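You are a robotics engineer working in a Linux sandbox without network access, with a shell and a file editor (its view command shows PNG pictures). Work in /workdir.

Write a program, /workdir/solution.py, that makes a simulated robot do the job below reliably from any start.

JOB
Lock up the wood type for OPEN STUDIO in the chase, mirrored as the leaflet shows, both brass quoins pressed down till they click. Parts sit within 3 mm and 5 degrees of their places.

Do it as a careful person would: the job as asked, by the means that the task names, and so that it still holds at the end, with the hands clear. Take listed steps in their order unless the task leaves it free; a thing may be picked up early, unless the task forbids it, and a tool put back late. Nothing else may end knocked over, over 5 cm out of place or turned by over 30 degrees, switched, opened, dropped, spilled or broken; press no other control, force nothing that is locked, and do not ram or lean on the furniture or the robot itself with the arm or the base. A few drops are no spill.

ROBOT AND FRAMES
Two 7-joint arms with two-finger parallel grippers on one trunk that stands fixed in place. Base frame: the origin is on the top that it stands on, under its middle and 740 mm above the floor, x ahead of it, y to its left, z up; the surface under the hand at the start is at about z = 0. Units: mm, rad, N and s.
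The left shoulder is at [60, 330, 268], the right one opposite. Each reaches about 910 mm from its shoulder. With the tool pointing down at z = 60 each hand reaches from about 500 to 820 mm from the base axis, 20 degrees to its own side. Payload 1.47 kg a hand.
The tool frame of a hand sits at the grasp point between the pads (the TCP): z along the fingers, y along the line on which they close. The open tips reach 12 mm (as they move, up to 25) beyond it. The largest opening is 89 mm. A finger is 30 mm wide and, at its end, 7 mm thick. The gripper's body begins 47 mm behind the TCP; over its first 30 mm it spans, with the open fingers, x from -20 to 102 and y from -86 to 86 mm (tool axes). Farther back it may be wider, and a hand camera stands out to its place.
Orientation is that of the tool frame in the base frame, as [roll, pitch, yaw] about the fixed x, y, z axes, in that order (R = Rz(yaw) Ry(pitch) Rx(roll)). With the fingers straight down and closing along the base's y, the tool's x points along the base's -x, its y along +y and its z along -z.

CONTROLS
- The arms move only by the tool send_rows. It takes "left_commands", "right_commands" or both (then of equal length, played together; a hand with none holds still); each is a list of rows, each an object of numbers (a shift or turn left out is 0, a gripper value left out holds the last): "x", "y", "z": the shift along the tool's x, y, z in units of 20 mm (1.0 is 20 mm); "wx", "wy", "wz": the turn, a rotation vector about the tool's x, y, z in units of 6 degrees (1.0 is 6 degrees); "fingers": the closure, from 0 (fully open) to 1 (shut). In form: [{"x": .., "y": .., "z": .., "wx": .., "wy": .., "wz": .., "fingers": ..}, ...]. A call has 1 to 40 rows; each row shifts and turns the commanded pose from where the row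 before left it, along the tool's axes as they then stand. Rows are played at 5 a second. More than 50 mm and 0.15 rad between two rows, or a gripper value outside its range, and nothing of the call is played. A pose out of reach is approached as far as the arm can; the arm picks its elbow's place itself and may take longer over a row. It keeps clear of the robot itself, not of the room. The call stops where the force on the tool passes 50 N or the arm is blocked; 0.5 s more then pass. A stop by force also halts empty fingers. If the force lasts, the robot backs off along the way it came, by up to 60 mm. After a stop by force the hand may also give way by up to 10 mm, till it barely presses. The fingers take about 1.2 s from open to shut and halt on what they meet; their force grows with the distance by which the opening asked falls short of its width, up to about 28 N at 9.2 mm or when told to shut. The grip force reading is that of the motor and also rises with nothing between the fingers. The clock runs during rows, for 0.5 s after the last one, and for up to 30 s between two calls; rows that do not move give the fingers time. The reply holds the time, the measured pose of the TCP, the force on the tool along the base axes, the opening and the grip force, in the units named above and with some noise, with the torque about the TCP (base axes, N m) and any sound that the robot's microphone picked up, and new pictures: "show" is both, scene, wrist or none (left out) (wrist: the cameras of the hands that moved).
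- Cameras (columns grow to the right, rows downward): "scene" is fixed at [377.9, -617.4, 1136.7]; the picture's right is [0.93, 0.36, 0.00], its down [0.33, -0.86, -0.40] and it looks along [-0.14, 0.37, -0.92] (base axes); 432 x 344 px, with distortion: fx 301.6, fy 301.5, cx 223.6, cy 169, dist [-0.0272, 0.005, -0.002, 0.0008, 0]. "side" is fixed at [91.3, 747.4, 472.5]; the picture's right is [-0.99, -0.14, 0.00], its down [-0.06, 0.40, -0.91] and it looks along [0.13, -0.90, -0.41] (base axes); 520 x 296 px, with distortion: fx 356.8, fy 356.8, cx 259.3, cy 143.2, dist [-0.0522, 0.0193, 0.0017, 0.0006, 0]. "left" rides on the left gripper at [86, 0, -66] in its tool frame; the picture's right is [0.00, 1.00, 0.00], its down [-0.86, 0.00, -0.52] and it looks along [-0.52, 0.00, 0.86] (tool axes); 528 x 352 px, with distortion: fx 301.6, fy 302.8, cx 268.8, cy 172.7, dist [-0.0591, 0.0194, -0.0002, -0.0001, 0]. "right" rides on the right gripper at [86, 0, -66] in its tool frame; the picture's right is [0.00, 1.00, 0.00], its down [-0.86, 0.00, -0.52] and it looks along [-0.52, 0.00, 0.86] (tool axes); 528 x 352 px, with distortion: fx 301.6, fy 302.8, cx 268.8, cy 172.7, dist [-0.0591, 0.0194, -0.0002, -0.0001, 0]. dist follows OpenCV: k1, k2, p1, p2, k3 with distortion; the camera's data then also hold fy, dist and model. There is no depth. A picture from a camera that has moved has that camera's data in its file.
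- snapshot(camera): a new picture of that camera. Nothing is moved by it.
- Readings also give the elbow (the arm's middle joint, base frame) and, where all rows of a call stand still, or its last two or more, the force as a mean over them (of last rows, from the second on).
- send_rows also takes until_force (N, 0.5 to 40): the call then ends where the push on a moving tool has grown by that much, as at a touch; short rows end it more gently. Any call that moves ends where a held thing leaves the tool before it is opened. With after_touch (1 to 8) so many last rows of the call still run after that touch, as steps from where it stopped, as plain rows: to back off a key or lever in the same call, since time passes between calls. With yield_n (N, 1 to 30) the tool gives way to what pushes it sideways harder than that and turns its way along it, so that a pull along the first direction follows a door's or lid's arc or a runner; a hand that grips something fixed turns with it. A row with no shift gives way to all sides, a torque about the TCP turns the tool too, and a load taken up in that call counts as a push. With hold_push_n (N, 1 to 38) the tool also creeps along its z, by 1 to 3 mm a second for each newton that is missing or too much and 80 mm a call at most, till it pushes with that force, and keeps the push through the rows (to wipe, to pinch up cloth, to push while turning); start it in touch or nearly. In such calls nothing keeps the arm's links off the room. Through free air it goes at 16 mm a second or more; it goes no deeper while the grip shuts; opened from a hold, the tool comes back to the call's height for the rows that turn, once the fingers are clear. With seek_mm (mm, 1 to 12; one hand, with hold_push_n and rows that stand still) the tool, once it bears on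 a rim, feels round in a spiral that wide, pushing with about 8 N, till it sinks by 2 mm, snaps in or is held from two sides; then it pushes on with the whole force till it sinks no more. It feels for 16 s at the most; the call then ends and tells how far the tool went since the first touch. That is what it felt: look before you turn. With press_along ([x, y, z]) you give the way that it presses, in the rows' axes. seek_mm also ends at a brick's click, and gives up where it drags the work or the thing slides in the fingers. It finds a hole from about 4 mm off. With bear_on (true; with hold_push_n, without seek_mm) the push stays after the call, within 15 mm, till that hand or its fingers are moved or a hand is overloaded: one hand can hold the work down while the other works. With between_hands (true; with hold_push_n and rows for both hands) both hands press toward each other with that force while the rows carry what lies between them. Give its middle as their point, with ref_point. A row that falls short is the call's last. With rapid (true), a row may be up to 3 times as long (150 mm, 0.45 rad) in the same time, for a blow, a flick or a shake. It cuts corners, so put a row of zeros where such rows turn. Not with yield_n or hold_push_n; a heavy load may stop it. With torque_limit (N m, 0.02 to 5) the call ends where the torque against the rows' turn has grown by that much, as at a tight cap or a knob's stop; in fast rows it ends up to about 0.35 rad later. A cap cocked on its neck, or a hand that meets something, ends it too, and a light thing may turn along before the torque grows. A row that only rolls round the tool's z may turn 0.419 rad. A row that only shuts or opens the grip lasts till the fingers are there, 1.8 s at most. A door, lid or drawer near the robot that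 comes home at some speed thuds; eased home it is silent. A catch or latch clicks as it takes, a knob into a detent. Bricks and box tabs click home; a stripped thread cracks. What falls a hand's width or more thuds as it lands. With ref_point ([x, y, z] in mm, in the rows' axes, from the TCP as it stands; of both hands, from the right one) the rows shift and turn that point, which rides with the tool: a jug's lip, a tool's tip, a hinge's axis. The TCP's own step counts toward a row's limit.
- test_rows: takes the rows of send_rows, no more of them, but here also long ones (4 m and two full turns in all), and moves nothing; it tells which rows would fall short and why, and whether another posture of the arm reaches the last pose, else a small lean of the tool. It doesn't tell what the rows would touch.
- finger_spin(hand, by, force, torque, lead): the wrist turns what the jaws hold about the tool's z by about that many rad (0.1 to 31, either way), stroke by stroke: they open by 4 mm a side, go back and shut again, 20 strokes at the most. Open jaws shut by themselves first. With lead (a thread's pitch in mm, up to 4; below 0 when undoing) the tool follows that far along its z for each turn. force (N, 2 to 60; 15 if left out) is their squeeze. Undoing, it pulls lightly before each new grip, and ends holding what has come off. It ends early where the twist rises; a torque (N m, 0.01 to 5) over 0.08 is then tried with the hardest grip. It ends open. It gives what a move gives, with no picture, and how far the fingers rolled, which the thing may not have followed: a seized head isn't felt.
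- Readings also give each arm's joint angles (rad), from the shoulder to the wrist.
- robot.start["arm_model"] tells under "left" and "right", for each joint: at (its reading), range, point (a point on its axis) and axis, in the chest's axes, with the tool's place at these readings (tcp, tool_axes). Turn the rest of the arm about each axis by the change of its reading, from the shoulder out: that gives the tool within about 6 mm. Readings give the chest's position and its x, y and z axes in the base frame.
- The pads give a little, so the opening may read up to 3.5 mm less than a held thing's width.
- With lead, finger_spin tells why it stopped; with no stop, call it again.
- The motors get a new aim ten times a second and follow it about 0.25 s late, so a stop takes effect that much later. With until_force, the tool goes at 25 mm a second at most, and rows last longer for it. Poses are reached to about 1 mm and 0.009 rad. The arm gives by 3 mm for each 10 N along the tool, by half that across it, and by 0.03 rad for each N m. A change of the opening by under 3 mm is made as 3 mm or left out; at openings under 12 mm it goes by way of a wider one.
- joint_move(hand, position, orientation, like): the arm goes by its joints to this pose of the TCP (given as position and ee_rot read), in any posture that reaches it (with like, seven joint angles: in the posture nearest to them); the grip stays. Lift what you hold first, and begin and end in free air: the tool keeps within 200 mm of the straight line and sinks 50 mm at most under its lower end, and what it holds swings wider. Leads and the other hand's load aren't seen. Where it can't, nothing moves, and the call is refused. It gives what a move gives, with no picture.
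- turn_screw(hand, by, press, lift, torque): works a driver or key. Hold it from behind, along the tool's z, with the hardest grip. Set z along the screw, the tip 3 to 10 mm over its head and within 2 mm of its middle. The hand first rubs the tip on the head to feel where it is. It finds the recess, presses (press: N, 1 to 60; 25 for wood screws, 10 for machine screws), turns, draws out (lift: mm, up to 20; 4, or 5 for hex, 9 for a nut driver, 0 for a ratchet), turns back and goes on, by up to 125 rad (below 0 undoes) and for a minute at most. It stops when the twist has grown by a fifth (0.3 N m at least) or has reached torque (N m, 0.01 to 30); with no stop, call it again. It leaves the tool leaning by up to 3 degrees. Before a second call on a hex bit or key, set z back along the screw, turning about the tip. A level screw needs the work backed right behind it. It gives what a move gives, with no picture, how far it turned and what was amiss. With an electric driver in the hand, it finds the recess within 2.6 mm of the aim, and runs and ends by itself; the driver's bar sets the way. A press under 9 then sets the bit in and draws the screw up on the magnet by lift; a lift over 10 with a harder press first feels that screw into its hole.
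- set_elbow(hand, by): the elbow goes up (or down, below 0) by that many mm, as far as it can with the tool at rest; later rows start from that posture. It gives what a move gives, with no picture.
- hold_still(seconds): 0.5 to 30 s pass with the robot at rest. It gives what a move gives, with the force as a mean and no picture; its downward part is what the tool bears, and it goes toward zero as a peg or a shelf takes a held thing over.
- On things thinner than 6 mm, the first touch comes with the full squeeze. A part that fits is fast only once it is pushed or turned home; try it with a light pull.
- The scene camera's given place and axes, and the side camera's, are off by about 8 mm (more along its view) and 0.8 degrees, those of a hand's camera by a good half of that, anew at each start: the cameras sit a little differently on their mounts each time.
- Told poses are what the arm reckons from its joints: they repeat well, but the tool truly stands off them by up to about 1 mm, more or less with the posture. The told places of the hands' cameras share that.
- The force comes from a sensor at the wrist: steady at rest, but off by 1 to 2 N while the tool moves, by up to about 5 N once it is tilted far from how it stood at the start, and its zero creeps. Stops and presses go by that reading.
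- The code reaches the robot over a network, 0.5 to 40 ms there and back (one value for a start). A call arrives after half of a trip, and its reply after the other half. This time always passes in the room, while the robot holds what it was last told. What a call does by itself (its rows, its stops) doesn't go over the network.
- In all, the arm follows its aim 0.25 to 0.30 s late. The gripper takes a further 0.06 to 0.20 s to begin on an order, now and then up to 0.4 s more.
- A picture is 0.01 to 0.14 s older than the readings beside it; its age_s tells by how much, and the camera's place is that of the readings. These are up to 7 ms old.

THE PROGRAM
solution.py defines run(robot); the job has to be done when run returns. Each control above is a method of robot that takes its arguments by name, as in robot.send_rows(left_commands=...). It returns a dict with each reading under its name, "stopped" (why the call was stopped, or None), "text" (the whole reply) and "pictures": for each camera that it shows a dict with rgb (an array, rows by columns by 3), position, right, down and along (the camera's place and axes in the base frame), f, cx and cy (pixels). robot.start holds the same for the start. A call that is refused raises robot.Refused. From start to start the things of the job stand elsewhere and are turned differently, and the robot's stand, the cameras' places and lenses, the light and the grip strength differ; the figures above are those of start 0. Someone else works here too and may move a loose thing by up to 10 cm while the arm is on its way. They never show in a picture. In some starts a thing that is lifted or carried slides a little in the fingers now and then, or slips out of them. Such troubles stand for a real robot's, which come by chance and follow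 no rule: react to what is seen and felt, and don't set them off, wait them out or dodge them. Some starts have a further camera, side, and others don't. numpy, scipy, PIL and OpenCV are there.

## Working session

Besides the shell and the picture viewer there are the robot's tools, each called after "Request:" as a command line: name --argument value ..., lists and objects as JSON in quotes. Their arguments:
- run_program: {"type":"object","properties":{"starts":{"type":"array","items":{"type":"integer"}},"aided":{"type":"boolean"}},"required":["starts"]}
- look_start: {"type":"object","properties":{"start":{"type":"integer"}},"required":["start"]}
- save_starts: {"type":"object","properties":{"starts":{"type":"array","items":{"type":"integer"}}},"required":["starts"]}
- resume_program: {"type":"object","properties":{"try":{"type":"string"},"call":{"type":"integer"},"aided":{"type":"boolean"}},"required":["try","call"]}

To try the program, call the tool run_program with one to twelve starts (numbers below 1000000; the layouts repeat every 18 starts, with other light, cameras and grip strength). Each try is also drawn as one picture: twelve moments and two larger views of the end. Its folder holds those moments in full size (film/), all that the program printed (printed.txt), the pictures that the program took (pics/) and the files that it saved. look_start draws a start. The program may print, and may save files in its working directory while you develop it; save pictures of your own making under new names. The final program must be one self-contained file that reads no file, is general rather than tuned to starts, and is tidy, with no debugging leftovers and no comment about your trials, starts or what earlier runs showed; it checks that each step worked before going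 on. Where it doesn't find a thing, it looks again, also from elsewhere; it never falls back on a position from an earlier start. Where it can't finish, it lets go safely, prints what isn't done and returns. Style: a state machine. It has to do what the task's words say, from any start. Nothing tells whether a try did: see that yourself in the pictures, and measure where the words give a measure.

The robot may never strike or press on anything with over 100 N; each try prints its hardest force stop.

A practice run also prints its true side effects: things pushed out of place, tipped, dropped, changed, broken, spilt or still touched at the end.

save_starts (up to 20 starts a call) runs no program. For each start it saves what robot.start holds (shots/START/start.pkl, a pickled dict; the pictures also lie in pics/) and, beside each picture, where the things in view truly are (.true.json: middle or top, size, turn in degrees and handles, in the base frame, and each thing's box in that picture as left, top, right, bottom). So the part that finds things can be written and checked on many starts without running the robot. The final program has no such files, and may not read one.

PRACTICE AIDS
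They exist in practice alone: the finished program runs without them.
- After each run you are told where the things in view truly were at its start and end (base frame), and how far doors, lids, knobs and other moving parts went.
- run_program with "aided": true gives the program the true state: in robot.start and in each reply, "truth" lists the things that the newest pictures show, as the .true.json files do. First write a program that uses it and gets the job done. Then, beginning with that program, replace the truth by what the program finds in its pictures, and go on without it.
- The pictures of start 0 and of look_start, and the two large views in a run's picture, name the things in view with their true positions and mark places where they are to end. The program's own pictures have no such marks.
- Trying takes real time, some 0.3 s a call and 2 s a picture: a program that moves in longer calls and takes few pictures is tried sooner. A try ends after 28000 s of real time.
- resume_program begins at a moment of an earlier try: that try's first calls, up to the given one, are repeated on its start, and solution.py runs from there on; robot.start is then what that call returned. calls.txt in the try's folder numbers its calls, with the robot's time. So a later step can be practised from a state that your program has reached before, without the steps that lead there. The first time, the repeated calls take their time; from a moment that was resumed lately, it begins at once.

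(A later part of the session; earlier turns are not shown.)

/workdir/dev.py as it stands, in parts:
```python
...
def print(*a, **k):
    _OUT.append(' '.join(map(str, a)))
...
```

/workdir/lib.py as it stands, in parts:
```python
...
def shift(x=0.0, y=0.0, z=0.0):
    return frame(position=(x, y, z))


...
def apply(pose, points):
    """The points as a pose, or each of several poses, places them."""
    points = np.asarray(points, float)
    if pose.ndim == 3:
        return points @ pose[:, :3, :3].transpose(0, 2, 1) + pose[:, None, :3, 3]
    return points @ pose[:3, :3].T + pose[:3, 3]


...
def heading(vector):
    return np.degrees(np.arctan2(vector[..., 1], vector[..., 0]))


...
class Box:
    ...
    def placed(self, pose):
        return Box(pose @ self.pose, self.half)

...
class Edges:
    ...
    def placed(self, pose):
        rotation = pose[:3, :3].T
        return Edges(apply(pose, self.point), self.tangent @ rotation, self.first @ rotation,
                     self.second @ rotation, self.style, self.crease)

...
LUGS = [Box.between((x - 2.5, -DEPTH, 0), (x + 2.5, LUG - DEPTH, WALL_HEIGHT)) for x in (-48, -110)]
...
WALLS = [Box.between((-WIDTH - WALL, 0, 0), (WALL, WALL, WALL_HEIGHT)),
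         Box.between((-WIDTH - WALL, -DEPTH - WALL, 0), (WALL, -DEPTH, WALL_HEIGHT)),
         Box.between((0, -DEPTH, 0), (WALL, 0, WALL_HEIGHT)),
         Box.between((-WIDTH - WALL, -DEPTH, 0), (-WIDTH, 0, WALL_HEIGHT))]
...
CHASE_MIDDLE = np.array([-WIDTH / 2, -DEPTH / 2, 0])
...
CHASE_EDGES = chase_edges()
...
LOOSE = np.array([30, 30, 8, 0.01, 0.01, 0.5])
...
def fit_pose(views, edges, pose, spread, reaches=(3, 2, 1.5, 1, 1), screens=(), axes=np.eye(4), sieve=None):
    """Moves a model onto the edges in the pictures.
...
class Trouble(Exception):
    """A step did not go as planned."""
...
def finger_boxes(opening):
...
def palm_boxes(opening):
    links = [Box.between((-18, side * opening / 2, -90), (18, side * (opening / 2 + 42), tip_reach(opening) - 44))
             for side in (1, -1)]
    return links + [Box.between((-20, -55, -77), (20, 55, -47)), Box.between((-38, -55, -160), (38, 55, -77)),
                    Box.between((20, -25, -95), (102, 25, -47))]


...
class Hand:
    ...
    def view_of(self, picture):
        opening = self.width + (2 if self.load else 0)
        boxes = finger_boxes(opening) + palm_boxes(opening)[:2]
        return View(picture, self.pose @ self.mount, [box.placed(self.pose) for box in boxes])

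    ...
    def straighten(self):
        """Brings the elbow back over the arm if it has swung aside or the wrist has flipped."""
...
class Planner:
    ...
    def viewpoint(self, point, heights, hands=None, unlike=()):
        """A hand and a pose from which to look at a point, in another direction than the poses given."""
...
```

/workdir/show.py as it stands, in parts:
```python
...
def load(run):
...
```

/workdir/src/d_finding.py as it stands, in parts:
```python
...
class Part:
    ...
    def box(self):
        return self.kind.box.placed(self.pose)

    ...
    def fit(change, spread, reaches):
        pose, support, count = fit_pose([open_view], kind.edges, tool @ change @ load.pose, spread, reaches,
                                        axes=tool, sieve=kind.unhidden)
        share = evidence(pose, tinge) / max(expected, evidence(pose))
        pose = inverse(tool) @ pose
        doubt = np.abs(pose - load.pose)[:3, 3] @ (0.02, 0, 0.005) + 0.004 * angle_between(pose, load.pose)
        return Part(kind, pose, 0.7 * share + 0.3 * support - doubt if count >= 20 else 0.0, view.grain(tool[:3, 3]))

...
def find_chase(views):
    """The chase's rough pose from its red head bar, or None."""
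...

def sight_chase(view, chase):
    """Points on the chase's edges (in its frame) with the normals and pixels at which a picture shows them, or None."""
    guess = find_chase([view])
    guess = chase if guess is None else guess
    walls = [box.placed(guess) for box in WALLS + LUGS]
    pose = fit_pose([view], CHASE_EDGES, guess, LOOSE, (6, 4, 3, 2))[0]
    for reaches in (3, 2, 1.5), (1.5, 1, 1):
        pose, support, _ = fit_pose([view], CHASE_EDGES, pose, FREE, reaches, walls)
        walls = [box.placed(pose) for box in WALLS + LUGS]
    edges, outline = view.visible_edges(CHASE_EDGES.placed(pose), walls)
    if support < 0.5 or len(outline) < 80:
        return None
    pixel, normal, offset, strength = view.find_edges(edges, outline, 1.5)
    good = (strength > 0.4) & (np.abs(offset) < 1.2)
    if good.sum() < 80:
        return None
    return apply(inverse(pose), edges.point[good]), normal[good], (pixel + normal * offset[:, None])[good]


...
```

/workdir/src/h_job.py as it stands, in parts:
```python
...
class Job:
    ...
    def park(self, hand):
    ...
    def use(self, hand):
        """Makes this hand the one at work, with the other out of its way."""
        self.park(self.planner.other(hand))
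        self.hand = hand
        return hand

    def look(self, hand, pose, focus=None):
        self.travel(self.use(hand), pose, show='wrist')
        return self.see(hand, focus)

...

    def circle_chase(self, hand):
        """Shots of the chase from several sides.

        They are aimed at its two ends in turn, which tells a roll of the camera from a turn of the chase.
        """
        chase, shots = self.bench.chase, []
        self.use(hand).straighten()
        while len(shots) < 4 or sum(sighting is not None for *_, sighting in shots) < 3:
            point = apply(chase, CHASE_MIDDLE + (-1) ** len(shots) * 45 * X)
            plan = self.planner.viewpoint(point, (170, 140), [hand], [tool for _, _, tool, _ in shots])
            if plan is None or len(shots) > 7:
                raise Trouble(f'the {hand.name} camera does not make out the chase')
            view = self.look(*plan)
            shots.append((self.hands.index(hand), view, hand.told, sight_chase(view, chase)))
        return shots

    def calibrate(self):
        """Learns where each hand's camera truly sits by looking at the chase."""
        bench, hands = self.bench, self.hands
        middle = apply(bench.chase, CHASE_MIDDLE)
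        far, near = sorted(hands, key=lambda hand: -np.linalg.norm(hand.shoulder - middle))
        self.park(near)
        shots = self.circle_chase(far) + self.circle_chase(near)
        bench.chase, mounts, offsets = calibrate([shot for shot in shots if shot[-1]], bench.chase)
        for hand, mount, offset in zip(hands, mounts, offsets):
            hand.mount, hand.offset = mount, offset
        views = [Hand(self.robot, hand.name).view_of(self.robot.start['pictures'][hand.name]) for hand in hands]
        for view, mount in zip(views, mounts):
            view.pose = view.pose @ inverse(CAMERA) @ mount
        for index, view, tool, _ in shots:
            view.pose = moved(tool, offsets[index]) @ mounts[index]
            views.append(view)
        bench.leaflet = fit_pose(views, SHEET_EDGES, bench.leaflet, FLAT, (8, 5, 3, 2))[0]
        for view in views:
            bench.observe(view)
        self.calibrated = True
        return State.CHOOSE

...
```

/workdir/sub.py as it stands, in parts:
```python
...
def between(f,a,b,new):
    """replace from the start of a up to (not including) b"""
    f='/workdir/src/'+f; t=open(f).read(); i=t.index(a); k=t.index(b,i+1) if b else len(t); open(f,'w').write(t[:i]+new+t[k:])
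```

View /workdir/v/show.png

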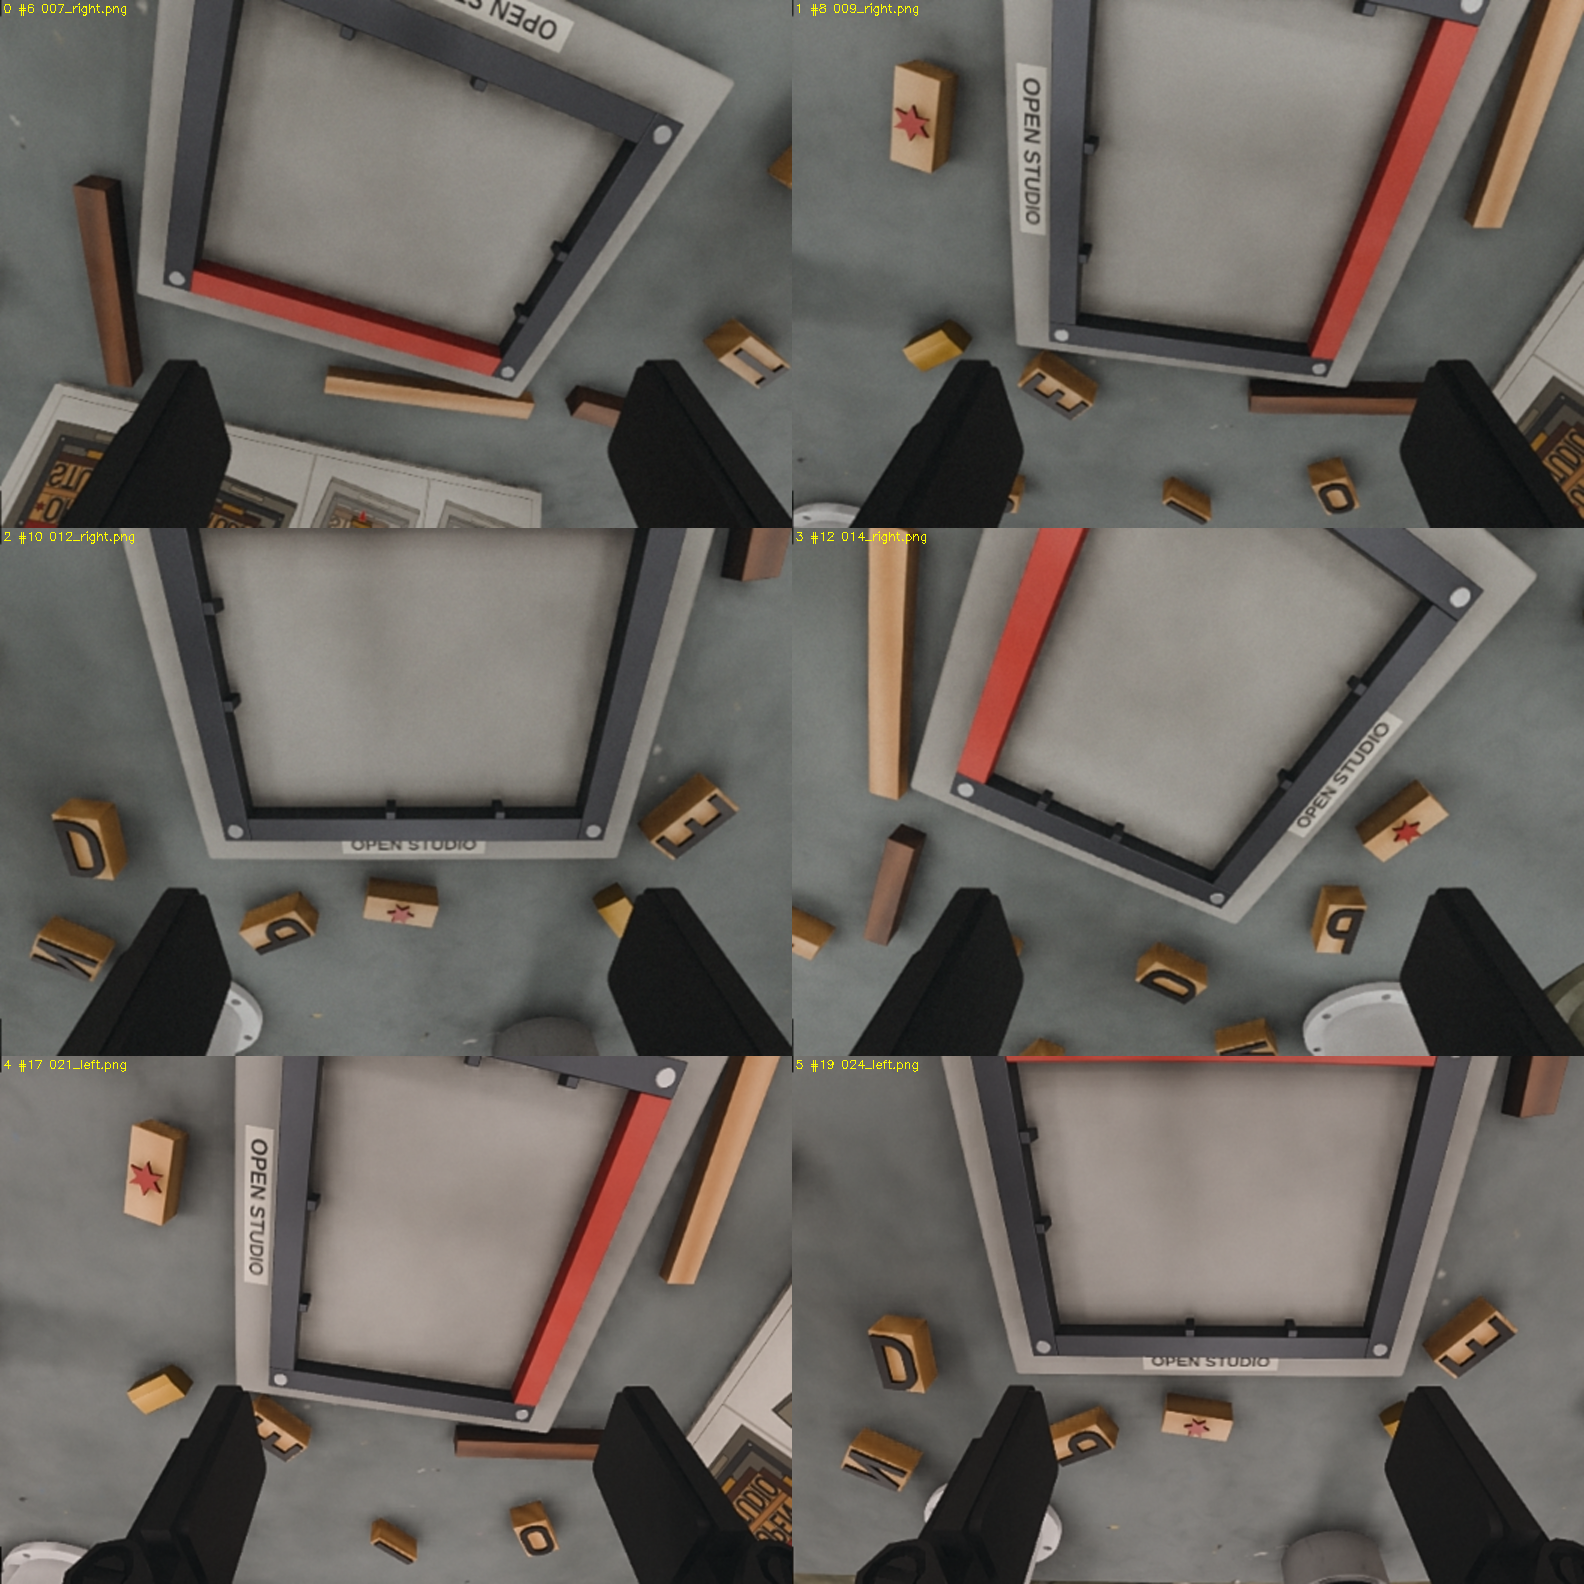

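```bash
cd /workdir && python3 - <<'E'
from sub import *
between('d_finding.py','def sight_chase(view, chase):','    for reaches in (3, 2, 1.5), (1.5, 1, 1):','''def sight_chase(view, guess):
    """Points on the chase's edges (in its frame) with the normals and pixels at which a picture shows them, or None."""
    fits = [fit_pose([view], CHASE_EDGES, shift(x, y) @ guess, LOOSE, (5, 4, 3, 2, 1.5))
            for x, y in itertools.product(range(-21, 22, 7), repeat=2)]
    pose = max(fits, key=lambda fit: (fit[1] - 0.2) * fit[2])[0]
    walls = [box.placed(pose) for box in WALLS + LUGS]
''')
between('h_job.py','    def circle_chase(self, hand):','        for hand, mount, offset in zip(hands, mounts, offsets):','''    def circle_chase(self, hand):
        """Shots of the chase from several sides.

        They are aimed at its two ends in turn, which tells a roll of the camera from a turn of the chase.
        """
        bench, views, tools = self.bench, [], []
        self.use(hand).straighten()
        while len(views) < 8:
            point = apply(bench.chase, CHASE_MIDDLE + (-1) ** len(views) * 45 * X)
            plan = self.planner.viewpoint(point, (180, 150), [hand], tools)
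            if plan is None:
                break
            views.append(self.look(*plan))
            tools.append(hand.told)
            guess = find_chase(views) if len(views) > 3 else None
            if guess is not None:
                sightings = [sight_chase(view, guess) for view in views]
                if sum(map(bool, sightings)) > 3:
                    return [(self.hands.index(hand), *shot) for shot in zip(views, tools, sightings)]
        raise Trouble(f'the {hand.name} camera does not make out the chase')

    def calibrate(self):
        """Learns where each hand's camera truly sits by looking at the chase."""
        bench, hands = self.bench, self.hands
        middle = apply(bench.chase, CHASE_MIDDLE)
        far, near = sorted(hands, key=lambda hand: -np.linalg.norm(hand.shoulder - middle))
        self.park(near)
        shots = self.circle_chase(far) + self.circle_chase(near)
        bench.chase, mounts, offsets = calibrate([shot for shot in shots if shot[-1]], bench.chase)
        if np.abs(offsets).max() > 2 + self.troubles:
            raise Trouble('the hands disagree on where the chase is')
''')
E
./build.sh dev -1 && python3 lint.py; cat > t50.py <<'E'
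"""joint calibration on old runs' shots"""
from off import *
import time
seen=set()
for d in sorted(glob.glob('runs/0[12][0-9]_start*')):
    r,st=d[5:8],d.split('start')[1]
    if int(r)<18 or st in seen or len(sys.argv)>1 and st not in sys.argv[1:]: continue
    try: _,log,pics=load(f'{int(r)}:{st}')
    except Exception: continue
    first=[i for i,e in enumerate(log) if not e['loose'] and e['chase'] is not None and not any(e['slots'])][:10]
    if len(first)<8 or len({pics[i] for i in first})<len(first): continue
    seen.add(st); shots=[]; chase=log[first[0]]['chase']; t=time.time(); ns=[]
    for h,name in enumerate(('left','right')):
        vs=[]
        for i in first:
            e=log[i]
            if e['hand']==name:
                v=view_of(e,pics[i]); v.screens=[b.placed(e['tool']) for b in finger_boxes(e['width'])+palm_boxes(e['width'])[:2]]; vs.append((v,e['tool']))
        g=find_chase([v for v,_ in vs])
        for v,tool in vs:
            s=sight_chase(v,g); ns.append(s and len(s[0]))
            if s: shots.append((h,v,tool,s))
    c,m,o=calibrate(shots,chase)
    old=[l for l in open(d+'/out.txt') if l.startswith('  chase')][0].split(']')[1].split()[0]
    print(r,st,ns,'old',old,'joint',round(heading(c[:2,1]),2),apply(c,CHASE_MIDDLE)[:2],o[0,:2],f'{time.time()-t:.1f}s',flush=True)
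E
OMP_NUM_THREADS=1 timeout 560 python3 t50.py
```

```text
unused global run
undefined []
018 10 [274, 194, 238, 220, 239, 216, 271, 201] old 0.0 joint 0.2 [370.2  30. ] [0.1 0. ] 7.7s
018 11 [239, 219, 222, 188, 230, 229, 190, 241] old -0.06 joint 0.06 [ 370.  -170.2] [ 0.  -0.1] 7.8s
018 12 [217, 199, 200, 249, 243, 206, 178, 196] old 0.55 joint -0.32 [370.1 129.5] [-0.   0.4] 8.1s
018 13 [230, 268, 211, 241, 237, 216, 265, 203] old 0.1 joint -0.06 [320.1 129.9] [-0.1  0.2] 8.1s
018 14 [215, 256, 197, 231, 236, 219, 259, 214] old -0.09 joint -0.14 [369.9 130.1] [-0.1  0.2] 7.9s
018 15 [272, 188, 222, 208, 242, 218, 232, 192] old 0.27 joint 0.06 [370.1  29.9] [-0.   0.2] 7.6s
018 16 [201, 213, 196, 237, 239, 206, 221, 192] old -0.06 joint 0.01 [369.8 229.7] [-0.2 -0.3] 7.7s
018 17 [236, 187, 235, 201, 274, 218, 232, 171] old 0.24 joint 0.12 [370.1 -70.2] [0.1 0. ] 7.7s
018 2 [250, 191, 232, 184, 240, 208, 272, 199] old 0.18 joint 0.14 [319.9  79.9] [ 0.2 -0.1] 7.3s
018 22 [236, 186, 232, 194, 234, 195, 233, 195] old 0.12 joint 0.28 [369.8  30. ] [0.1 0.1] 6.8s
018 24 [209, 233, 208, 240, 241, 203, 221, 191] old 0.98 joint 0.55 [319.9 179.8] [0.3 0.3] 6.8s
018 25 [249, 183, 231, 204, 184, 272, 222, 252] old -0.52 joint -0.24 [ 369.7 -170.4] [0.1 0.5] 7.3s
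020 23 [275, 196, 226, 204, 244, 203, 235, 196] old -0.3 joint -0.27 [370.4 129.1] [-0.5  1.1] 7.4s
020 28 [275, 188, 226, 207, 244, 209, 234, 190] old 0.37 joint -0.01 [369.9  29.9] [-0.1 -0.3] 7.7s
020 29 [232, 208, 222, 188, 236, 192, 224, 208] old -0.38 joint -0.14 [ 369.3 -170.4] [-0.2 -0. ] 7.6s
020 30 [234, 198, 224, 192, 244, 201, 255, 200] old 0.45 joint 0.18 [370.  129.9] [-0. -0.] 8.0s
020 31 [215, 264, 212, 237, 237, 216, 267, 201] old -0.01 joint 0.11 [320.  129.4] [-0.2  0.6] 7.7s
020 32 [276, 206, 229, 206, 235, 205, 241, 212] old -0.13 joint 0.06 [370.4 129.9] [-0.1  0.1] 7.8s
020 33 [275, 202, 240, 211, 238, 211, 264, 200] old -0.02 joint 0.16 [369.9  29.8] [-0.   0.2] 7.6s
020 34 [210, 235, 198, 235, 236, 190, 234, 192] old -0.11 joint -0.16 [370.3 230.1] [-0.2 -0.1] 7.3s
020 35 [237, 195, 263, 217, 242, 229, 245, 192] old -0.06 joint 0.07 [370.  -70.3] [ 0.  -0.1] 7.6s
020 40 [242, 201, 231, 206, 233, 206, 269, 196] old -0.33 joint -0.4 [369.9  29.7] [-0.2  0.3] 7.2s
020 42 [212, 243, 223, 251, 238, 193, 206, 200] old -0.22 joint -0.02 [320.1 180. ] [-0.2  0. ] 7.6s
020 43 [257, 213, 235, 202, 212, 232, 232, 255] old -0.06 joint 0.07 [ 370.1 -169.8] [-0.1  0.1] 7.5s
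023 44 [225, 217, 232, 188, 228, 271, 190, 229] old -0.09 joint -0.04 [ 370.1 -170. ] [-0.2  0.2] 7.4s
023 45 [252, 195, 217, 195, 178, 213, 222, 233] old 0.03 joint -0.2 [369.9  30.9] [ 0.3 -0.9] 7.3s
023 46 [237, 198, 228, 200, 232, 204, 226, 191] old 0.07 joint 0.22 [369.9  30.3] [-0.  -0.7] 7.4s
023 47 [225, 186, 266, 205, 205, 267, 219, 231] old -0.03 joint -0.17 [ 369.6 -170.5] [-0.3 -0.2] 7.6s
023 48 [222, 250, 214, 244, 241, 212, 264, 203] old 0.02 joint -0.03 [370.3 129.7] [-0.2  0. ] 7.7s
023 49 [198, 234, 195, 226, 239, 212, 264, 211] old 0.13 joint 0.07 [319.9 130.1] [-0.1 -0.1] 7.7s
023 50 [205, 182, 184, 231, 250, 226, 234, 193] old 0.12 joint 0.13 [370.3 130. ] [-0.1 -0.1] 7.8s
023 52 [194, 212, 208, 242, 244, 198, 209, 206] old -0.24 joint -0.24 [370.2 229.8] [ 0.1 -0. ] 8.0s
023 53 [233, 214, 227, 191, 239, 192, 229, 212] old 0.0 joint -0.03 [369.8 -70.4] [-0.   0.1] 7.2s
023 54 [241, 205, 271, 198, 208, 266, 211, 238] old -0.03 joint -0.01 [ 369.9 -170.5] [-0.2  0.3] 7.5s
023 55 [239, 205, 238, 204, 276, 204, 227, 199] old -0.02 joint 0.14 [370.4 -69.9] [0.6 0.1] 8.2s
025 36 [240, 215, 264, 202, 201, 268, 205, 218] old -0.2 joint -0.11 [ 370.  -170.1] [-0.3 -0.1] 8.2s
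025 37 [236, 203, 255, 210, 273, 210, 241, 203] old -0.37 joint -0.2 [369.8 -70.8] [0.  0.9] 8.2s
025 38 [241, 203, 235, 206, 230, 204, 271, 196] old 1.41 joint 0.32 [319.6  80. ] [-0.3 -0. ] 8.1s
025 39 [234, 208, 252, 196, 206, 263, 212, 232] old -0.02 joint -0.17 [ 370.1 -170.3] [ 0.1 -0.2] 8.0s
025 41 [265, 200, 231, 206, 240, 209, 255, 199] old -0.0 joint -0.09 [370.3 129.5] [0.3 0.1] 7.7s
```

Request:
run_program --starts '[38,24,12,51,40,25,23,7,52,37]' --aided true

```text
start 38: the program ran to its end; ended at 51 s after 25 calls; force stops 0; side effects: none; picture: runs/030_start38/film.png
truly, at the start (base frame, mm): star block middle [150.0, 499.0, 12.0], turned 13.0 degrees; letter o block middle [226.0, -131.0, 12.0], turned 81.0 degrees; letter p block middle [223.0, 274.0, 12.0], turned -39.0 degrees; letter e block middle [261.0, -413.0, 12.0], turned 78.0 degrees; letter n block middle [484.0, 206.0, 12.0], turned -127.0 degrees; star block middle [254.0, -287.0, 12.0], turned -120.0 degrees; letter s block middle [126.0, -130.0, 12.0], turned 85.0 degrees; letter t block middle [314.0, 519.0, 12.0], turned -80.0 degrees; letter u block middle [434.0, -214.0, 12.0], turned -178.0 degrees; letter d block middle [159.0, 148.0, 12.0], turned 66.0 degrees; letter i block middle [240.0, -200.0, 12.0], turned -96.0 degrees; letter o block middle [40.0, 213.0, 12.0], turned -166.0 degrees; thin reglet middle [346.0, 428.0, 6.0], turned 13.0 degrees; long spacing bar middle [462.0, -107.0, 9.0], turned 45.0 degrees; short spacing bar middle [475.0, 343.0, 9.0], turned 86.0 degrees; short quoin middle [352.0, -192.0, 8.0], turned 20.0 degrees
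truly, at the end (base frame, mm): star block middle [150.0, 499.0, 12.0], turned 13.0 degrees; letter o block middle [226.0, -131.0, 12.0], turned 81.0 degrees; letter p block middle [223.0, 274.0, 12.0], turned -39.0 degrees; letter e block middle [261.0, -413.0, 12.0], turned 78.0 degrees; letter n block middle [484.0, 206.0, 12.0], turned -127.0 degrees; star block middle [254.0, -287.0, 12.0], turned -120.0 degrees; letter s block middle [126.0, -130.0, 12.0], turned 85.0 degrees; letter t block middle [314.0, 519.0, 12.0], turned -80.0 degrees; letter u block middle [434.0, -214.0, 12.0], turned -178.0 degrees; letter d block middle [159.0, 148.0, 12.0], turned 66.0 degrees; letter i block middle [240.0, -200.0, 12.0], turned -96.0 degrees; letter o block middle [40.0, 213.0, 12.0], turned -166.0 degrees; thin reglet middle [346.0, 428.0, 6.0], turned 13.0 degrees; long spacing bar middle [462.0, -107.0, 9.0], turned 45.0 degrees; short spacing bar middle [475.0, 343.0, 9.0], turned 86.0 degrees; short quoin middle [352.0, -192.0, 8.0], turned 20.0 degrees
END calls 25 pics 8 clock 51 wall 95 cpu 19 troubles 0

start 24: the program ran to its end; ended at 44 s after 22 calls; force stops 0; side effects: none; picture: runs/030_start24/film.png
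truly, at the start (base frame, mm): star block middle [191.0, 372.0, 12.0], turned 82.0 degrees; letter o block middle [164.0, -214.0, 12.0], turned -107.0 degrees; letter p block middle [205.0, 436.0, 12.0], turned -83.0 degrees; letter e block middle [280.0, -238.0, 12.0], turned 126.0 degrees; letter n block middle [295.0, 370.0, 12.0], turned -82.0 degrees; star block middle [392.0, -178.0, 12.0], turned 95.0 degrees; letter s block middle [142.0, 138.0, 12.0], turned -45.0 degrees; letter t block middle [298.0, 631.0, 12.0], turned 20.0 degrees; letter u block middle [271.0, -23.0, 12.0], turned -57.0 degrees; letter d block middle [122.0, 207.0, 12.0], turned -86.0 degrees; letter i block middle [348.0, 7.0, 12.0], turned -97.0 degrees; letter o block middle [558.0, 511.0, 12.0], turned 67.0 degrees; thin reglet middle [395.0, 586.0, 6.0], turned -60.0 degrees; long spacing bar middle [105.0, -86.0, 9.0], turned 172.0 degrees; short spacing bar middle [432.0, 429.0, 9.0], turned 107.0 degrees; short quoin middle [331.0, -138.0, 8.0], turned 94.0 degrees
truly, at the end (base frame, mm): star block middle [191.0, 372.0, 12.0], turned 82.0 degrees; letter o block middle [164.0, -214.0, 12.0], turned -107.0 degrees; letter p block middle [205.0, 436.0, 12.0], turned -83.0 degrees; letter e block middle [280.0, -238.0, 12.0], turned 126.0 degrees; letter n block middle [295.0, 370.0, 12.0], turned -82.0 degrees; star block middle [392.0, -178.0, 12.0], turned 95.0 degrees; letter s block middle [142.0, 138.0, 12.0], turned -45.0 degrees; letter t block middle [298.0, 631.0, 12.0], turned 20.0 degrees; letter u block middle [271.0, -23.0, 12.0], turned -57.0 degrees; letter d block middle [122.0, 207.0, 12.0], turned -86.0 degrees; letter i block middle [348.0, 7.0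, 12.0], turned -97.0 degrees; letter o block middle [558.0, 511.0, 12.0], turned 67.0 degrees; thin reglet middle [395.0, 586.0, 6.0], turned -60.0 degrees; long spacing bar middle [105.0, -86.0, 9.0], turned 172.0 degrees; short spacing bar middle [432.0, 429.0, 9.0], turned 107.0 degrees; short quoin middle [331.0, -138.0, 8.0], turned 94.0 degrees
END calls 22 pics 8 clock 44 wall 91 cpu 20 troubles 0

start 12: the program ran to its end; ended at 46 s after 23 calls; force stops 0; side effects: none; picture: runs/030_start12/film.png
truly, at the start (base frame, mm): star block middle [546.0, 454.0, 12.0], turned -102.0 degrees; letter o block middle [523.0, -133.0, 12.0], turned -145.0 degrees; letter p block middle [186.0, 229.0, 12.0], turned -153.0 degrees; letter e block middle [281.0, -46.0, 12.0], turned -127.0 degrees; letter n block middle [153.0, 402.0, 12.0], turned -35.0 degrees; star block middle [208.0, 139.0, 12.0], turned 168.0 degrees; letter s block middle [222.0, -194.0, 12.0], turned 84.0 degrees; letter t block middle [398.0, 404.0, 12.0], turned -15.0 degrees; letter u block middle [356.0, -356.0, 12.0], turned 83.0 degrees; letter d block middle [263.0, 345.0, 12.0], turned 82.0 degrees; letter i block middle [398.0, -176.0, 12.0], turned 54.0 degrees; letter o block middle [312.0, 539.0, 12.0], turned -10.0 degrees; thin reglet middle [515.0, 207.0, 6.0], turned -80.0 degrees; long spacing bar middle [500.0, -23.0, 9.0], turned -172.0 degrees; short spacing bar middle [483.0, 368.0, 9.0], turned 90.0 degrees; short quoin middle [194.0, -25.0, 8.0], turned 128.0 degrees
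truly, at the end (base frame, mm): star block middle [546.0, 454.0, 12.0], turned -102.0 degrees; letter o block middle [523.0, -133.0, 12.0], turned -145.0 degrees; letter p block middle [186.0, 229.0, 12.0], turned -153.0 degrees; letter e block middle [281.0, -46.0, 12.0], turned -127.0 degrees; letter n block middle [153.0, 402.0, 12.0], turned -35.0 degrees; star block middle [208.0, 139.0, 12.0], turned 168.0 degrees; letter s block middle [222.0, -194.0, 12.0], turned 84.0 degrees; letter t block middle [398.0, 404.0, 12.0], turned -15.0 degrees; letter u block middle [356.0, -356.0, 12.0], turned 83.0 degrees; letter d block middle [263.0, 345.0, 12.0], turned 82.0 degrees; letter i block middle [398.0, -176.0, 12.0], turned 54.0 degrees; letter o block middle [312.0, 539.0, 12.0], turned -10.0 degrees; thin reglet middle [515.0, 207.0, 6.0], turned -80.0 degrees; long spacing bar middle [500.0, -23.0, 9.0], turned -172.0 degrees; short spacing bar middle [483.0, 368.0, 9.0], turned 90.0 degrees; short quoin middle [194.0, -25.0, 8.0], turned 128.0 degrees
END calls 23 pics 8 clock 46 wall 97 cpu 20 troubles 0

start 51: the program ran to its end; ended at 47 s after 22 calls; force stops 0; side effects: none; picture: runs/030_start51/film.png
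truly, at the start (base frame, mm): star block middle [204.0, 66.0, 12.0], turned 37.0 degrees; letter o block middle [200.0, -257.0, 12.0], turned 136.0 degrees; letter p block middle [553.0, 83.0, 12.0], turned 147.0 degrees; letter e block middle [514.0, -211.0, 12.0], turned 134.0 degrees; letter n block middle [118.0, 127.0, 12.0], turned -62.0 degrees; star block middle [296.0, -464.0, 12.0], turned -157.0 degrees; letter s block middle [529.0, -107.0, 12.0], turned -155.0 degrees; letter t block middle [483.0, 391.0, 12.0], turned 153.0 degrees; letter u block middle [481.0, -300.0, 12.0], turned -106.0 degrees; letter d block middle [468.0, 317.0, 12.0], turned 165.0 degrees; letter i block middle [305.0, -162.0, 12.0], turned 147.0 degrees; letter o block middle [298.0, 254.0, 12.0], turned -64.0 degrees; thin reglet middle [549.0, 283.0, 6.0], turned -81.0 degrees; long spacing bar middle [180.0, -135.0, 9.0], turned -57.0 degrees; short spacing bar middle [214.0, 333.0, 9.0], turned -89.0 degrees; short quoin middle [266.0, -266.0, 8.0], turned 103.0 degrees
truly, at the end (base frame, mm): star block middle [204.0, 66.0, 12.0], turned 37.0 degrees; letter o block middle [200.0, -257.0, 12.0], turned 136.0 degrees; letter p block middle [553.0, 83.0, 12.0], turned 147.0 degrees; letter e block middle [514.0, -211.0, 12.0], turned 134.0 degrees; letter n block middle [118.0, 127.0, 12.0], turned -62.0 degrees; star block middle [296.0, -464.0, 12.0], turned -157.0 degrees; letter s block middle [529.0, -107.0, 12.0], turned -155.0 degrees; letter t block middle [483.0, 391.0, 12.0], turned 153.0 degrees; letter u block middle [481.0, -300.0, 12.0], turned -106.0 degrees; letter d block middle [468.0, 317.0, 12.0], turned 165.0 degrees; letter i block middle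 [305.0, -162.0, 12.0], turned 147.0 degrees; letter o block middle [298.0, 254.0, 12.0], turned -64.0 degrees; thin reglet middle [549.0, 283.0, 6.0], turned -81.0 degrees; long spacing bar middle [180.0, -135.0, 9.0], turned -57.0 degrees; short spacing bar middle [214.0, 333.0, 9.0], turned -89.0 degrees; short quoin middle [266.0, -266.0, 8.0], turned 103.0 degrees
END calls 22 pics 8 clock 47 wall 88 cpu 21 troubles 0

start 40: the program ran to its end; ended at 50 s after 24 calls; force stops 0; side effects: none; picture: runs/030_start40/film.png
truly, at the start (base frame, mm): star block middle [260.0, 230.0, 12.0], turned -108.0 degrees; letter o block middle [517.0, -289.0, 12.0], turned -43.0 degrees; letter p block middle [295.0, 497.0, 12.0], turned 142.0 degrees; letter e block middle [527.0, -137.0, 12.0], turned -128.0 degrees; letter n block middle [102.0, 190.0, 12.0], turned -164.0 degrees; star block middle [389.0, -332.0, 12.0], turned 162.0 degrees; letter s block middle [228.0, -180.0, 12.0], turned 144.0 degrees; letter t block middle [373.0, 498.0, 12.0], turned -172.0 degrees; letter u block middle [299.0, -182.0, 12.0], turned -51.0 degrees; letter d block middle [412.0, 264.0, 12.0], turned 164.0 degrees; letter i block middle [521.0, -211.0, 12.0], turned 1.0 degrees; letter o block middle [408.0, 353.0, 12.0], turned -173.0 degrees; thin reglet middle [536.0, 192.0, 6.0], turned 103.0 degrees; long spacing bar middle [102.0, -148.0, 9.0], turned -31.0 degrees; short spacing bar middle [594.0, 347.0, 9.0], turned 53.0 degrees; short quoin middle [400.0, -202.0, 8.0], turned 38.0 degrees
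truly, at the end (base frame, mm): star block middle [260.0, 230.0, 12.0], turned -108.0 degrees; letter o block middle [517.0, -289.0, 12.0], turned -43.0 degrees; letter p block middle [295.0, 497.0, 12.0], turned 142.0 degrees; letter e block middle [527.0, -137.0, 12.0], turned -128.0 degrees; letter n block middle [102.0, 190.0, 12.0], turned -164.0 degrees; star block middle [389.0, -332.0, 12.0], turned 162.0 degrees; letter s block middle [228.0, -180.0, 12.0], turned 144.0 degrees; letter t block middle [373.0, 498.0, 12.0], turned -172.0 degrees; letter u block middle [299.0, -182.0, 12.0], turned -51.0 degrees; letter d block middle [412.0, 264.0, 12.0], turned 164.0 degrees; letter i block middle [521.0, -211.0, 12.0], turned 1.0 degrees; letter o block middle [408.0, 353.0, 12.0], turned -173.0 degrees; thin reglet middle [536.0, 192.0, 6.0], turned 103.0 degrees; long spacing bar middle [102.0, -148.0, 9.0], turned -31.0 degrees; short spacing bar middle [594.0, 347.0, 9.0], turned 53.0 degrees; short quoin middle [400.0, -202.0, 8.0], turned 38.0 degrees
END calls 24 pics 8 clock 50 wall 96 cpu 20 troubles 0

start 25: the program ran to its end; ended at 42 s after 21 calls; force stops 0; side effects: none; picture: runs/030_start25/film.png
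truly, at the start (base frame, mm): star block middle [431.0, 158.0, 12.0], turned -35.0 degrees; letter o block middle [381.0, -527.0, 12.0], turned -148.0 degrees; letter p block middle [319.0, 155.0, 12.0], turned 6.0 degrees; letter e block middle [297.0, -404.0, 12.0], turned 176.0 degrees; letter n block middle [378.0, 15.0, 12.0], turned -50.0 degrees; star block middle [199.0, -262.0, 12.0], turned 79.0 degrees; letter s block middle [218.0, -389.0, 12.0], turned 94.0 degrees; letter t block middle [234.0, 23.0, 12.0], turned 164.0 degrees; letter u block middle [407.0, -382.0, 12.0], turned -172.0 degrees; letter d block middle [450.0, 13.0, 12.0], turned 177.0 degrees; letter i block middle [259.0, -456.0, 12.0], turned 97.0 degrees; letter o block middle [264.0, 242.0, 12.0], turned 15.0 degrees; thin reglet middle [424.0, 275.0, 6.0], turned -21.0 degrees; long spacing bar middle [525.0, -430.0, 9.0], turned 127.0 degrees; short spacing bar middle [552.0, -200.0, 9.0], turned 99.0 degrees; short quoin middle [73.0, -532.0, 8.0], turned 14.0 degrees
truly, at the end (base frame, mm): star block middle [431.0, 158.0, 12.0], turned -35.0 degrees; letter o block middle [381.0, -527.0, 12.0], turned -148.0 degrees; letter p block middle [319.0, 155.0, 12.0], turned 6.0 degrees; letter e block middle [297.0, -404.0, 12.0], turned 176.0 degrees; letter n block middle [378.0, 15.0, 12.0], turned -50.0 degrees; star block middle [199.0, -262.0, 12.0], turned 79.0 degrees; letter s block middle [218.0, -389.0, 12.0], turned 94.0 degrees; letter t block middle [234.0, 23.0, 12.0], turned 164.0 degrees; letter u block middle [407.0, -382.0, 12.0], turned -172.0 degrees; letter d block middle [450.0, 13.0, 12.0], turned 177.0 degrees; letter i block middle [259.0, -456.0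, 12.0], turned 97.0 degrees; letter o block middle [264.0, 242.0, 12.0], turned 15.0 degrees; thin reglet middle [424.0, 275.0, 6.0], turned -21.0 degrees; long spacing bar middle [525.0, -430.0, 9.0], turned 127.0 degrees; short spacing bar middle [552.0, -200.0, 9.0], turned 99.0 degrees; short quoin middle [73.0, -532.0, 8.0], turned 14.0 degrees
END calls 21 pics 8 clock 42 wall 101 cpu 23 troubles 0

start 23: the program ran to its end; ended at 49 s after 24 calls; force stops 0; side effects: none; picture: runs/030_start23/film.png
truly, at the start (base frame, mm): star block middle [128.0, 223.0, 12.0], turned 19.0 degrees; letter o block middle [327.0, -57.0, 12.0], turned 4.0 degrees; letter p block middle [431.0, 439.0, 12.0], turned 89.0 degrees; letter e block middle [319.0, -168.0, 12.0], turned 52.0 degrees; letter n block middle [430.0, 573.0, 12.0], turned 159.0 degrees; star block middle [417.0, -306.0, 12.0], turned 129.0 degrees; letter s block middle [534.0, -143.0, 12.0], turned 104.0 degrees; letter t block middle [200.0, 174.0, 12.0], turned -74.0 degrees; letter u block middle [173.0, 40.0, 12.0], turned -147.0 degrees; letter d block middle [352.0, 455.0, 12.0], turned -138.0 degrees; letter i block middle [292.0, -335.0, 12.0], turned 17.0 degrees; letter o block middle [177.0, 503.0, 12.0], turned 119.0 degrees; thin reglet middle [460.0, 339.0, 6.0], turned 144.0 degrees; long spacing bar middle [432.0, -96.0, 9.0], turned 117.0 degrees; short spacing bar middle [537.0, 161.0, 9.0], turned 63.0 degrees; short quoin middle [494.0, -211.0, 8.0], turned -136.0 degrees
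truly, at the end (base frame, mm): star block middle [128.0, 223.0, 12.0], turned 19.0 degrees; letter o block middle [327.0, -57.0, 12.0], turned 4.0 degrees; letter p block middle [431.0, 439.0, 12.0], turned 89.0 degrees; letter e block middle [319.0, -168.0, 12.0], turned 52.0 degrees; letter n block middle [430.0, 573.0, 12.0], turned 159.0 degrees; star block middle [417.0, -306.0, 12.0], turned 129.0 degrees; letter s block middle [534.0, -143.0, 12.0], turned 104.0 degrees; letter t block middle [200.0, 174.0, 12.0], turned -74.0 degrees; letter u block middle [173.0, 40.0, 12.0], turned -147.0 degrees; letter d block middle [352.0, 455.0, 12.0], turned -138.0 degrees; letter i block middle [292.0, -335.0, 12.0], turned 17.0 degrees; letter o block middle [177.0, 503.0, 12.0], turned 119.0 degrees; thin reglet middle [460.0, 339.0, 6.0], turned 144.0 degrees; long spacing bar middle [432.0, -96.0, 9.0], turned 117.0 degrees; short spacing bar middle [537.0, 161.0, 9.0], turned 63.0 degrees; short quoin middle [494.0, -211.0, 8.0], turned -136.0 degrees
END calls 24 pics 8 clock 49 wall 85 cpu 20 troubles 0

start 7: the program ran to its end; ended at 41 s after 21 calls; force stops 0; side effects: none; picture: runs/030_start7/film.png
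truly, at the start (base frame, mm): star block middle [431.0, 158.0, 12.0], turned -35.0 degrees; letter o block middle [381.0, -527.0, 12.0], turned -148.0 degrees; letter p block middle [319.0, 155.0, 12.0], turned 6.0 degrees; letter e block middle [297.0, -404.0, 12.0], turned 176.0 degrees; letter n block middle [378.0, 15.0, 12.0], turned -50.0 degrees; star block middle [199.0, -262.0, 12.0], turned 79.0 degrees; letter s block middle [218.0, -389.0, 12.0], turned 94.0 degrees; letter t block middle [234.0, 23.0, 12.0], turned 164.0 degrees; letter u block middle [407.0, -382.0, 12.0], turned -172.0 degrees; letter d block middle [450.0, 13.0, 12.0], turned 177.0 degrees; letter i block middle [259.0, -456.0, 12.0], turned 97.0 degrees; letter o block middle [264.0, 242.0, 12.0], turned 15.0 degrees; thin reglet middle [424.0, 275.0, 6.0], turned -21.0 degrees; long spacing bar middle [525.0, -430.0, 9.0], turned 127.0 degrees; short spacing bar middle [552.0, -200.0, 9.0], turned 99.0 degrees; short quoin middle [73.0, -532.0, 8.0], turned 14.0 degrees
truly, at the end (base frame, mm): star block middle [431.0, 158.0, 12.0], turned -35.0 degrees; letter o block middle [381.0, -527.0, 12.0], turned -148.0 degrees; letter p block middle [319.0, 155.0, 12.0], turned 6.0 degrees; letter e block middle [297.0, -404.0, 12.0], turned 176.0 degrees; letter n block middle [378.0, 15.0, 12.0], turned -50.0 degrees; star block middle [199.0, -262.0, 12.0], turned 79.0 degrees; letter s block middle [218.0, -389.0, 12.0], turned 94.0 degrees; letter t block middle [234.0, 23.0, 12.0], turned 164.0 degrees; letter u block middle [407.0, -382.0, 12.0], turned -172.0 degrees; letter d block middle [450.0, 13.0, 12.0], turned 177.0 degrees; letter i block middle [259.0, -456.0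, 12.0], turned 97.0 degrees; letter o block middle [264.0, 242.0, 12.0], turned 15.0 degrees; thin reglet middle [424.0, 275.0, 6.0], turned -21.0 degrees; long spacing bar middle [525.0, -430.0, 9.0], turned 127.0 degrees; short spacing bar middle [552.0, -200.0, 9.0], turned 99.0 degrees; short quoin middle [73.0, -532.0, 8.0], turned 14.0 degrees
END calls 21 pics 8 clock 41 wall 63 cpu 19 troubles 0

start 52: the program ran to its end; ended at 42 s after 21 calls; force stops 0; side effects: none; picture: runs/030_start52/film.png
truly, at the start (base frame, mm): star block middle [528.0, 469.0, 12.0], turned 72.0 degrees; letter o block middle [115.0, -75.0, 12.0], turned -172.0 degrees; letter p block middle [240.0, 601.0, 12.0], turned 144.0 degrees; letter e block middle [548.0, -10.0, 12.0], turned -116.0 degrees; letter n block middle [326.0, 674.0, 12.0], turned -174.0 degrees; star block middle [190.0, 290.0, 12.0], turned 3.0 degrees; letter s block middle [539.0, 250.0, 12.0], turned 44.0 degrees; letter t block middle [247.0, 12.0, 12.0], turned -11.0 degrees; letter u block middle [298.0, -193.0, 12.0], turned -121.0 degrees; letter d block middle [362.0, 433.0, 12.0], turned 56.0 degrees; letter i block middle [409.0, -62.0, 12.0], turned -150.0 degrees; letter o block middle [190.0, 391.0, 12.0], turned -148.0 degrees; thin reglet middle [471.0, 629.0, 6.0], turned 131.0 degrees; long spacing bar middle [438.0, -161.0, 9.0], turned 35.0 degrees; short spacing bar middle [297.0, 516.0, 9.0], turned 87.0 degrees; short quoin middle [331.0, 11.0, 8.0], turned 63.0 degrees
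truly, at the end (base frame, mm): star block middle [528.0, 469.0, 12.0], turned 72.0 degrees; letter o block middle [115.0, -75.0, 12.0], turned -172.0 degrees; letter p block middle [240.0, 601.0, 12.0], turned 144.0 degrees; letter e block middle [548.0, -10.0, 12.0], turned -116.0 degrees; letter n block middle [326.0, 674.0, 12.0], turned -174.0 degrees; star block middle [190.0, 290.0, 12.0], turned 3.0 degrees; letter s block middle [539.0, 250.0, 12.0], turned 44.0 degrees; letter t block middle [247.0, 12.0, 12.0], turned -11.0 degrees; letter u block middle [298.0, -193.0, 12.0], turned -121.0 degrees; letter d block middle [362.0, 433.0, 12.0], turned 56.0 degrees; letter i block middle [409.0, -62.0, 12.0], turned -150.0 degrees; letter o block middle [190.0, 391.0, 12.0], turned -148.0 degrees; thin reglet middle [471.0, 629.0, 6.0], turned 131.0 degrees; long spacing bar middle [438.0, -161.0, 9.0], turned 35.0 degrees; short spacing bar middle [297.0, 516.0, 9.0], turned 87.0 degrees; short quoin middle [331.0, 11.0, 8.0], turned 63.0 degrees
END calls 21 pics 8 clock 42 wall 85 cpu 21 troubles 0

start 37: the program ran to its end; ended at 52 s after 24 calls; force stops 0; side effects: none; picture: runs/030_start37/film.png
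truly, at the start (base frame, mm): star block middle [537.0, -133.0, 12.0], turned -48.0 degrees; letter o block middle [518.0, -318.0, 12.0], turned 98.0 degrees; letter p block middle [496.0, 323.0, 12.0], turned 177.0 degrees; letter e block middle [153.0, -497.0, 12.0], turned -65.0 degrees; letter n block middle [360.0, 313.0, 12.0], turned -71.0 degrees; star block middle [372.0, -474.0, 12.0], turned 109.0 degrees; letter s block middle [237.0, -309.0, 12.0], turned -13.0 degrees; letter t block middle [168.0, -10.0, 12.0], turned -71.0 degrees; letter u block middle [367.0, -285.0, 12.0], turned 149.0 degrees; letter d block middle [252.0, 282.0, 12.0], turned -53.0 degrees; letter i block middle [506.0, -233.0, 12.0], turned -49.0 degrees; letter o block middle [395.0, 378.0, 12.0], turned 65.0 degrees; thin reglet middle [247.0, 412.0, 6.0], turned -174.0 degrees; long spacing bar middle [440.0, -340.0, 9.0], turned -88.0 degrees; short spacing bar middle [494.0, 158.0, 9.0], turned -120.0 degrees; short quoin middle [224.0, -241.0, 8.0], turned -129.0 degrees
truly, at the end (base frame, mm): star block middle [537.0, -133.0, 12.0], turned -48.0 degrees; letter o block middle [518.0, -318.0, 12.0], turned 98.0 degrees; letter p block middle [496.0, 323.0, 12.0], turned 177.0 degrees; letter e block middle [153.0, -497.0, 12.0], turned -65.0 degrees; letter n block middle [360.0, 313.0, 12.0], turned -71.0 degrees; star block middle [372.0, -474.0, 12.0], turned 109.0 degrees; letter s block middle [237.0, -309.0, 12.0], turned -13.0 degrees; letter t block middle [168.0, -10.0, 12.0], turned -71.0 degrees; letter u block middle [367.0, -285.0, 12.0], turned 149.0 degrees; letter d block middle [252.0, 282.0, 12.0], turned -53.0 degrees; letter i block middle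 [506.0, -233.0, 12.0], turned -49.0 degrees; letter o block middle [395.0, 378.0, 12.0], turned 65.0 degrees; thin reglet middle [247.0, 412.0, 6.0], turned -174.0 degrees; long spacing bar middle [440.0, -340.0, 9.0], turned -88.0 degrees; short spacing bar middle [494.0, 158.0, 9.0], turned -120.0 degrees; short quoin middle [224.0, -241.0, 8.0], turned -129.0 degrees
END calls 24 pics 8 clock 52 wall 91 cpu 21 troubles 0
```

```bash
cd /workdir && for d in runs/030_*; do echo $(basename $d) $(grep -E "^  (chase|mount)" $d/out.txt | tr '\n' '|') loose $(grep "^  loose" $d/out.txt | grep -o ':0\.' | wc -l); done
```

```text
030_start12 chase [370.2 129.5 20. ] -0.07 leaflet [607.2 142.5] 0.9| mount [-7.2 3.4 -4. ] [-0.4 0.1 -0.4] offset [-0.1 0.4 0. ]| mount [-3. 0.8 12.5] [ 0.1 -0.2 0.1] offset [ 0.1 -0.4 0. ]| loose 14
030_start23 chase [370.4 129.2 20. ] -0.15 leaflet [604.7 116.7] -0.4| mount [ 0.4 2.5 -1.4] [ 0. -0.3 -0.4] offset [-0.4 0.9 0. ]| mount [ 3.2 1.5 -2.5] [-0.2 -0.2 -0.3] offset [ 0.4 -0.9 0. ]| loose 16
030_start24 chase [319.8 179.9 20. ] 0.11 leaflet [528.7 146.8] -9.1| mount [ 0.4 -4.4 7.3] [-0.3 -0.2 -0. ] offset [0.3 0.4 0. ]| mount [-0.3 -0.9 7.1] [ 0.1 -0.4 0.8] offset [-0.3 -0.4 0. ]| loose 14
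030_start25 chase [ 369.8 -170.4 20. ] -0.02 leaflet [ 603.7 -132. ] -1.2| mount [ 0. 1.1 -2.8] [-0.1 0.4 -0.5] offset [0.3 0.5 0. ]| mount [-0.7 -2.3 -9.1] [-0.3 0.2 0.2] offset [-0.3 -0.5 0. ]| loose 14
030_start37 chase [369.7 -70.7 20. ] -0.12 leaflet [587.9 -96.3] 2.0| mount [-6.9 1.3 0.6] [ 0.5 -0. -0.3] offset [-0. 0.9 0. ]| mount [-1.3 -1. -3.9] [ 0.1 -0.1 0.2] offset [ 0. -0.9 0. ]| loose 13
030_start38 chase [319.6 80.1 20. ] -0.09 leaflet [551.8 79.7] -0.1| mount [ 0.7 -1. 2.1] [ 0.5 0.2 -0. ] offset [-0.3 -0.1 0. ]| mount [-1. -6. 11.7] [-0.3 -0.3 0.8] offset [0.3 0.1 0. ]| loose 13
030_start40 chase [370. 29.8 20. ] -0.15 leaflet [588.7 16.5] 2.8| mount [ 4.3 0.9 -2. ] [ 0.1 -0. -0.6] offset [-0.2 0.2 0. ]| mount [1. 0.5 0.2] [-0.2 0.3 -0.2] offset [ 0.2 -0.2 0. ]| loose 15
030_start51 chase [369.7 29.9 20. ] -0.02 leaflet [601.6 29.5] -0.0| mount [ 2.4 -1.5 -5.9] [-0.4 -0.3 0.4] offset [0.1 0.5 0. ]| mount [ -3.5 -1.9 -10.4] [ 0. 0.7 -0.1] offset [-0.1 -0.5 0. ]| loose 16
030_start52 chase [370.1 230. 20. ] 0.02 leaflet [601.8 229.4] -0.0| mount [-1.9 -0.1 -2.7] [-0.9 0. -0.2] offset [ 0.1 -0. 0. ]| mount [5.5 0.8 3.6] [-0.3 0.3 -0.4] offset [-0.1 0. 0. ]| loose 17
030_start7 chase [ 370.1 -170.2 20. ] 0.05 leaflet [ 603.6 -130.8] -1.2| mount [-1.7 2.4 3. ] [-0.4 -0.1 0.5] offset [-0.2 0.2 0. ]| mount [-1.6 -1.4 0.8] [ 0.1 0.4 -0.1] offset [ 0.2 -0.2 0. ]| loose 14
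```

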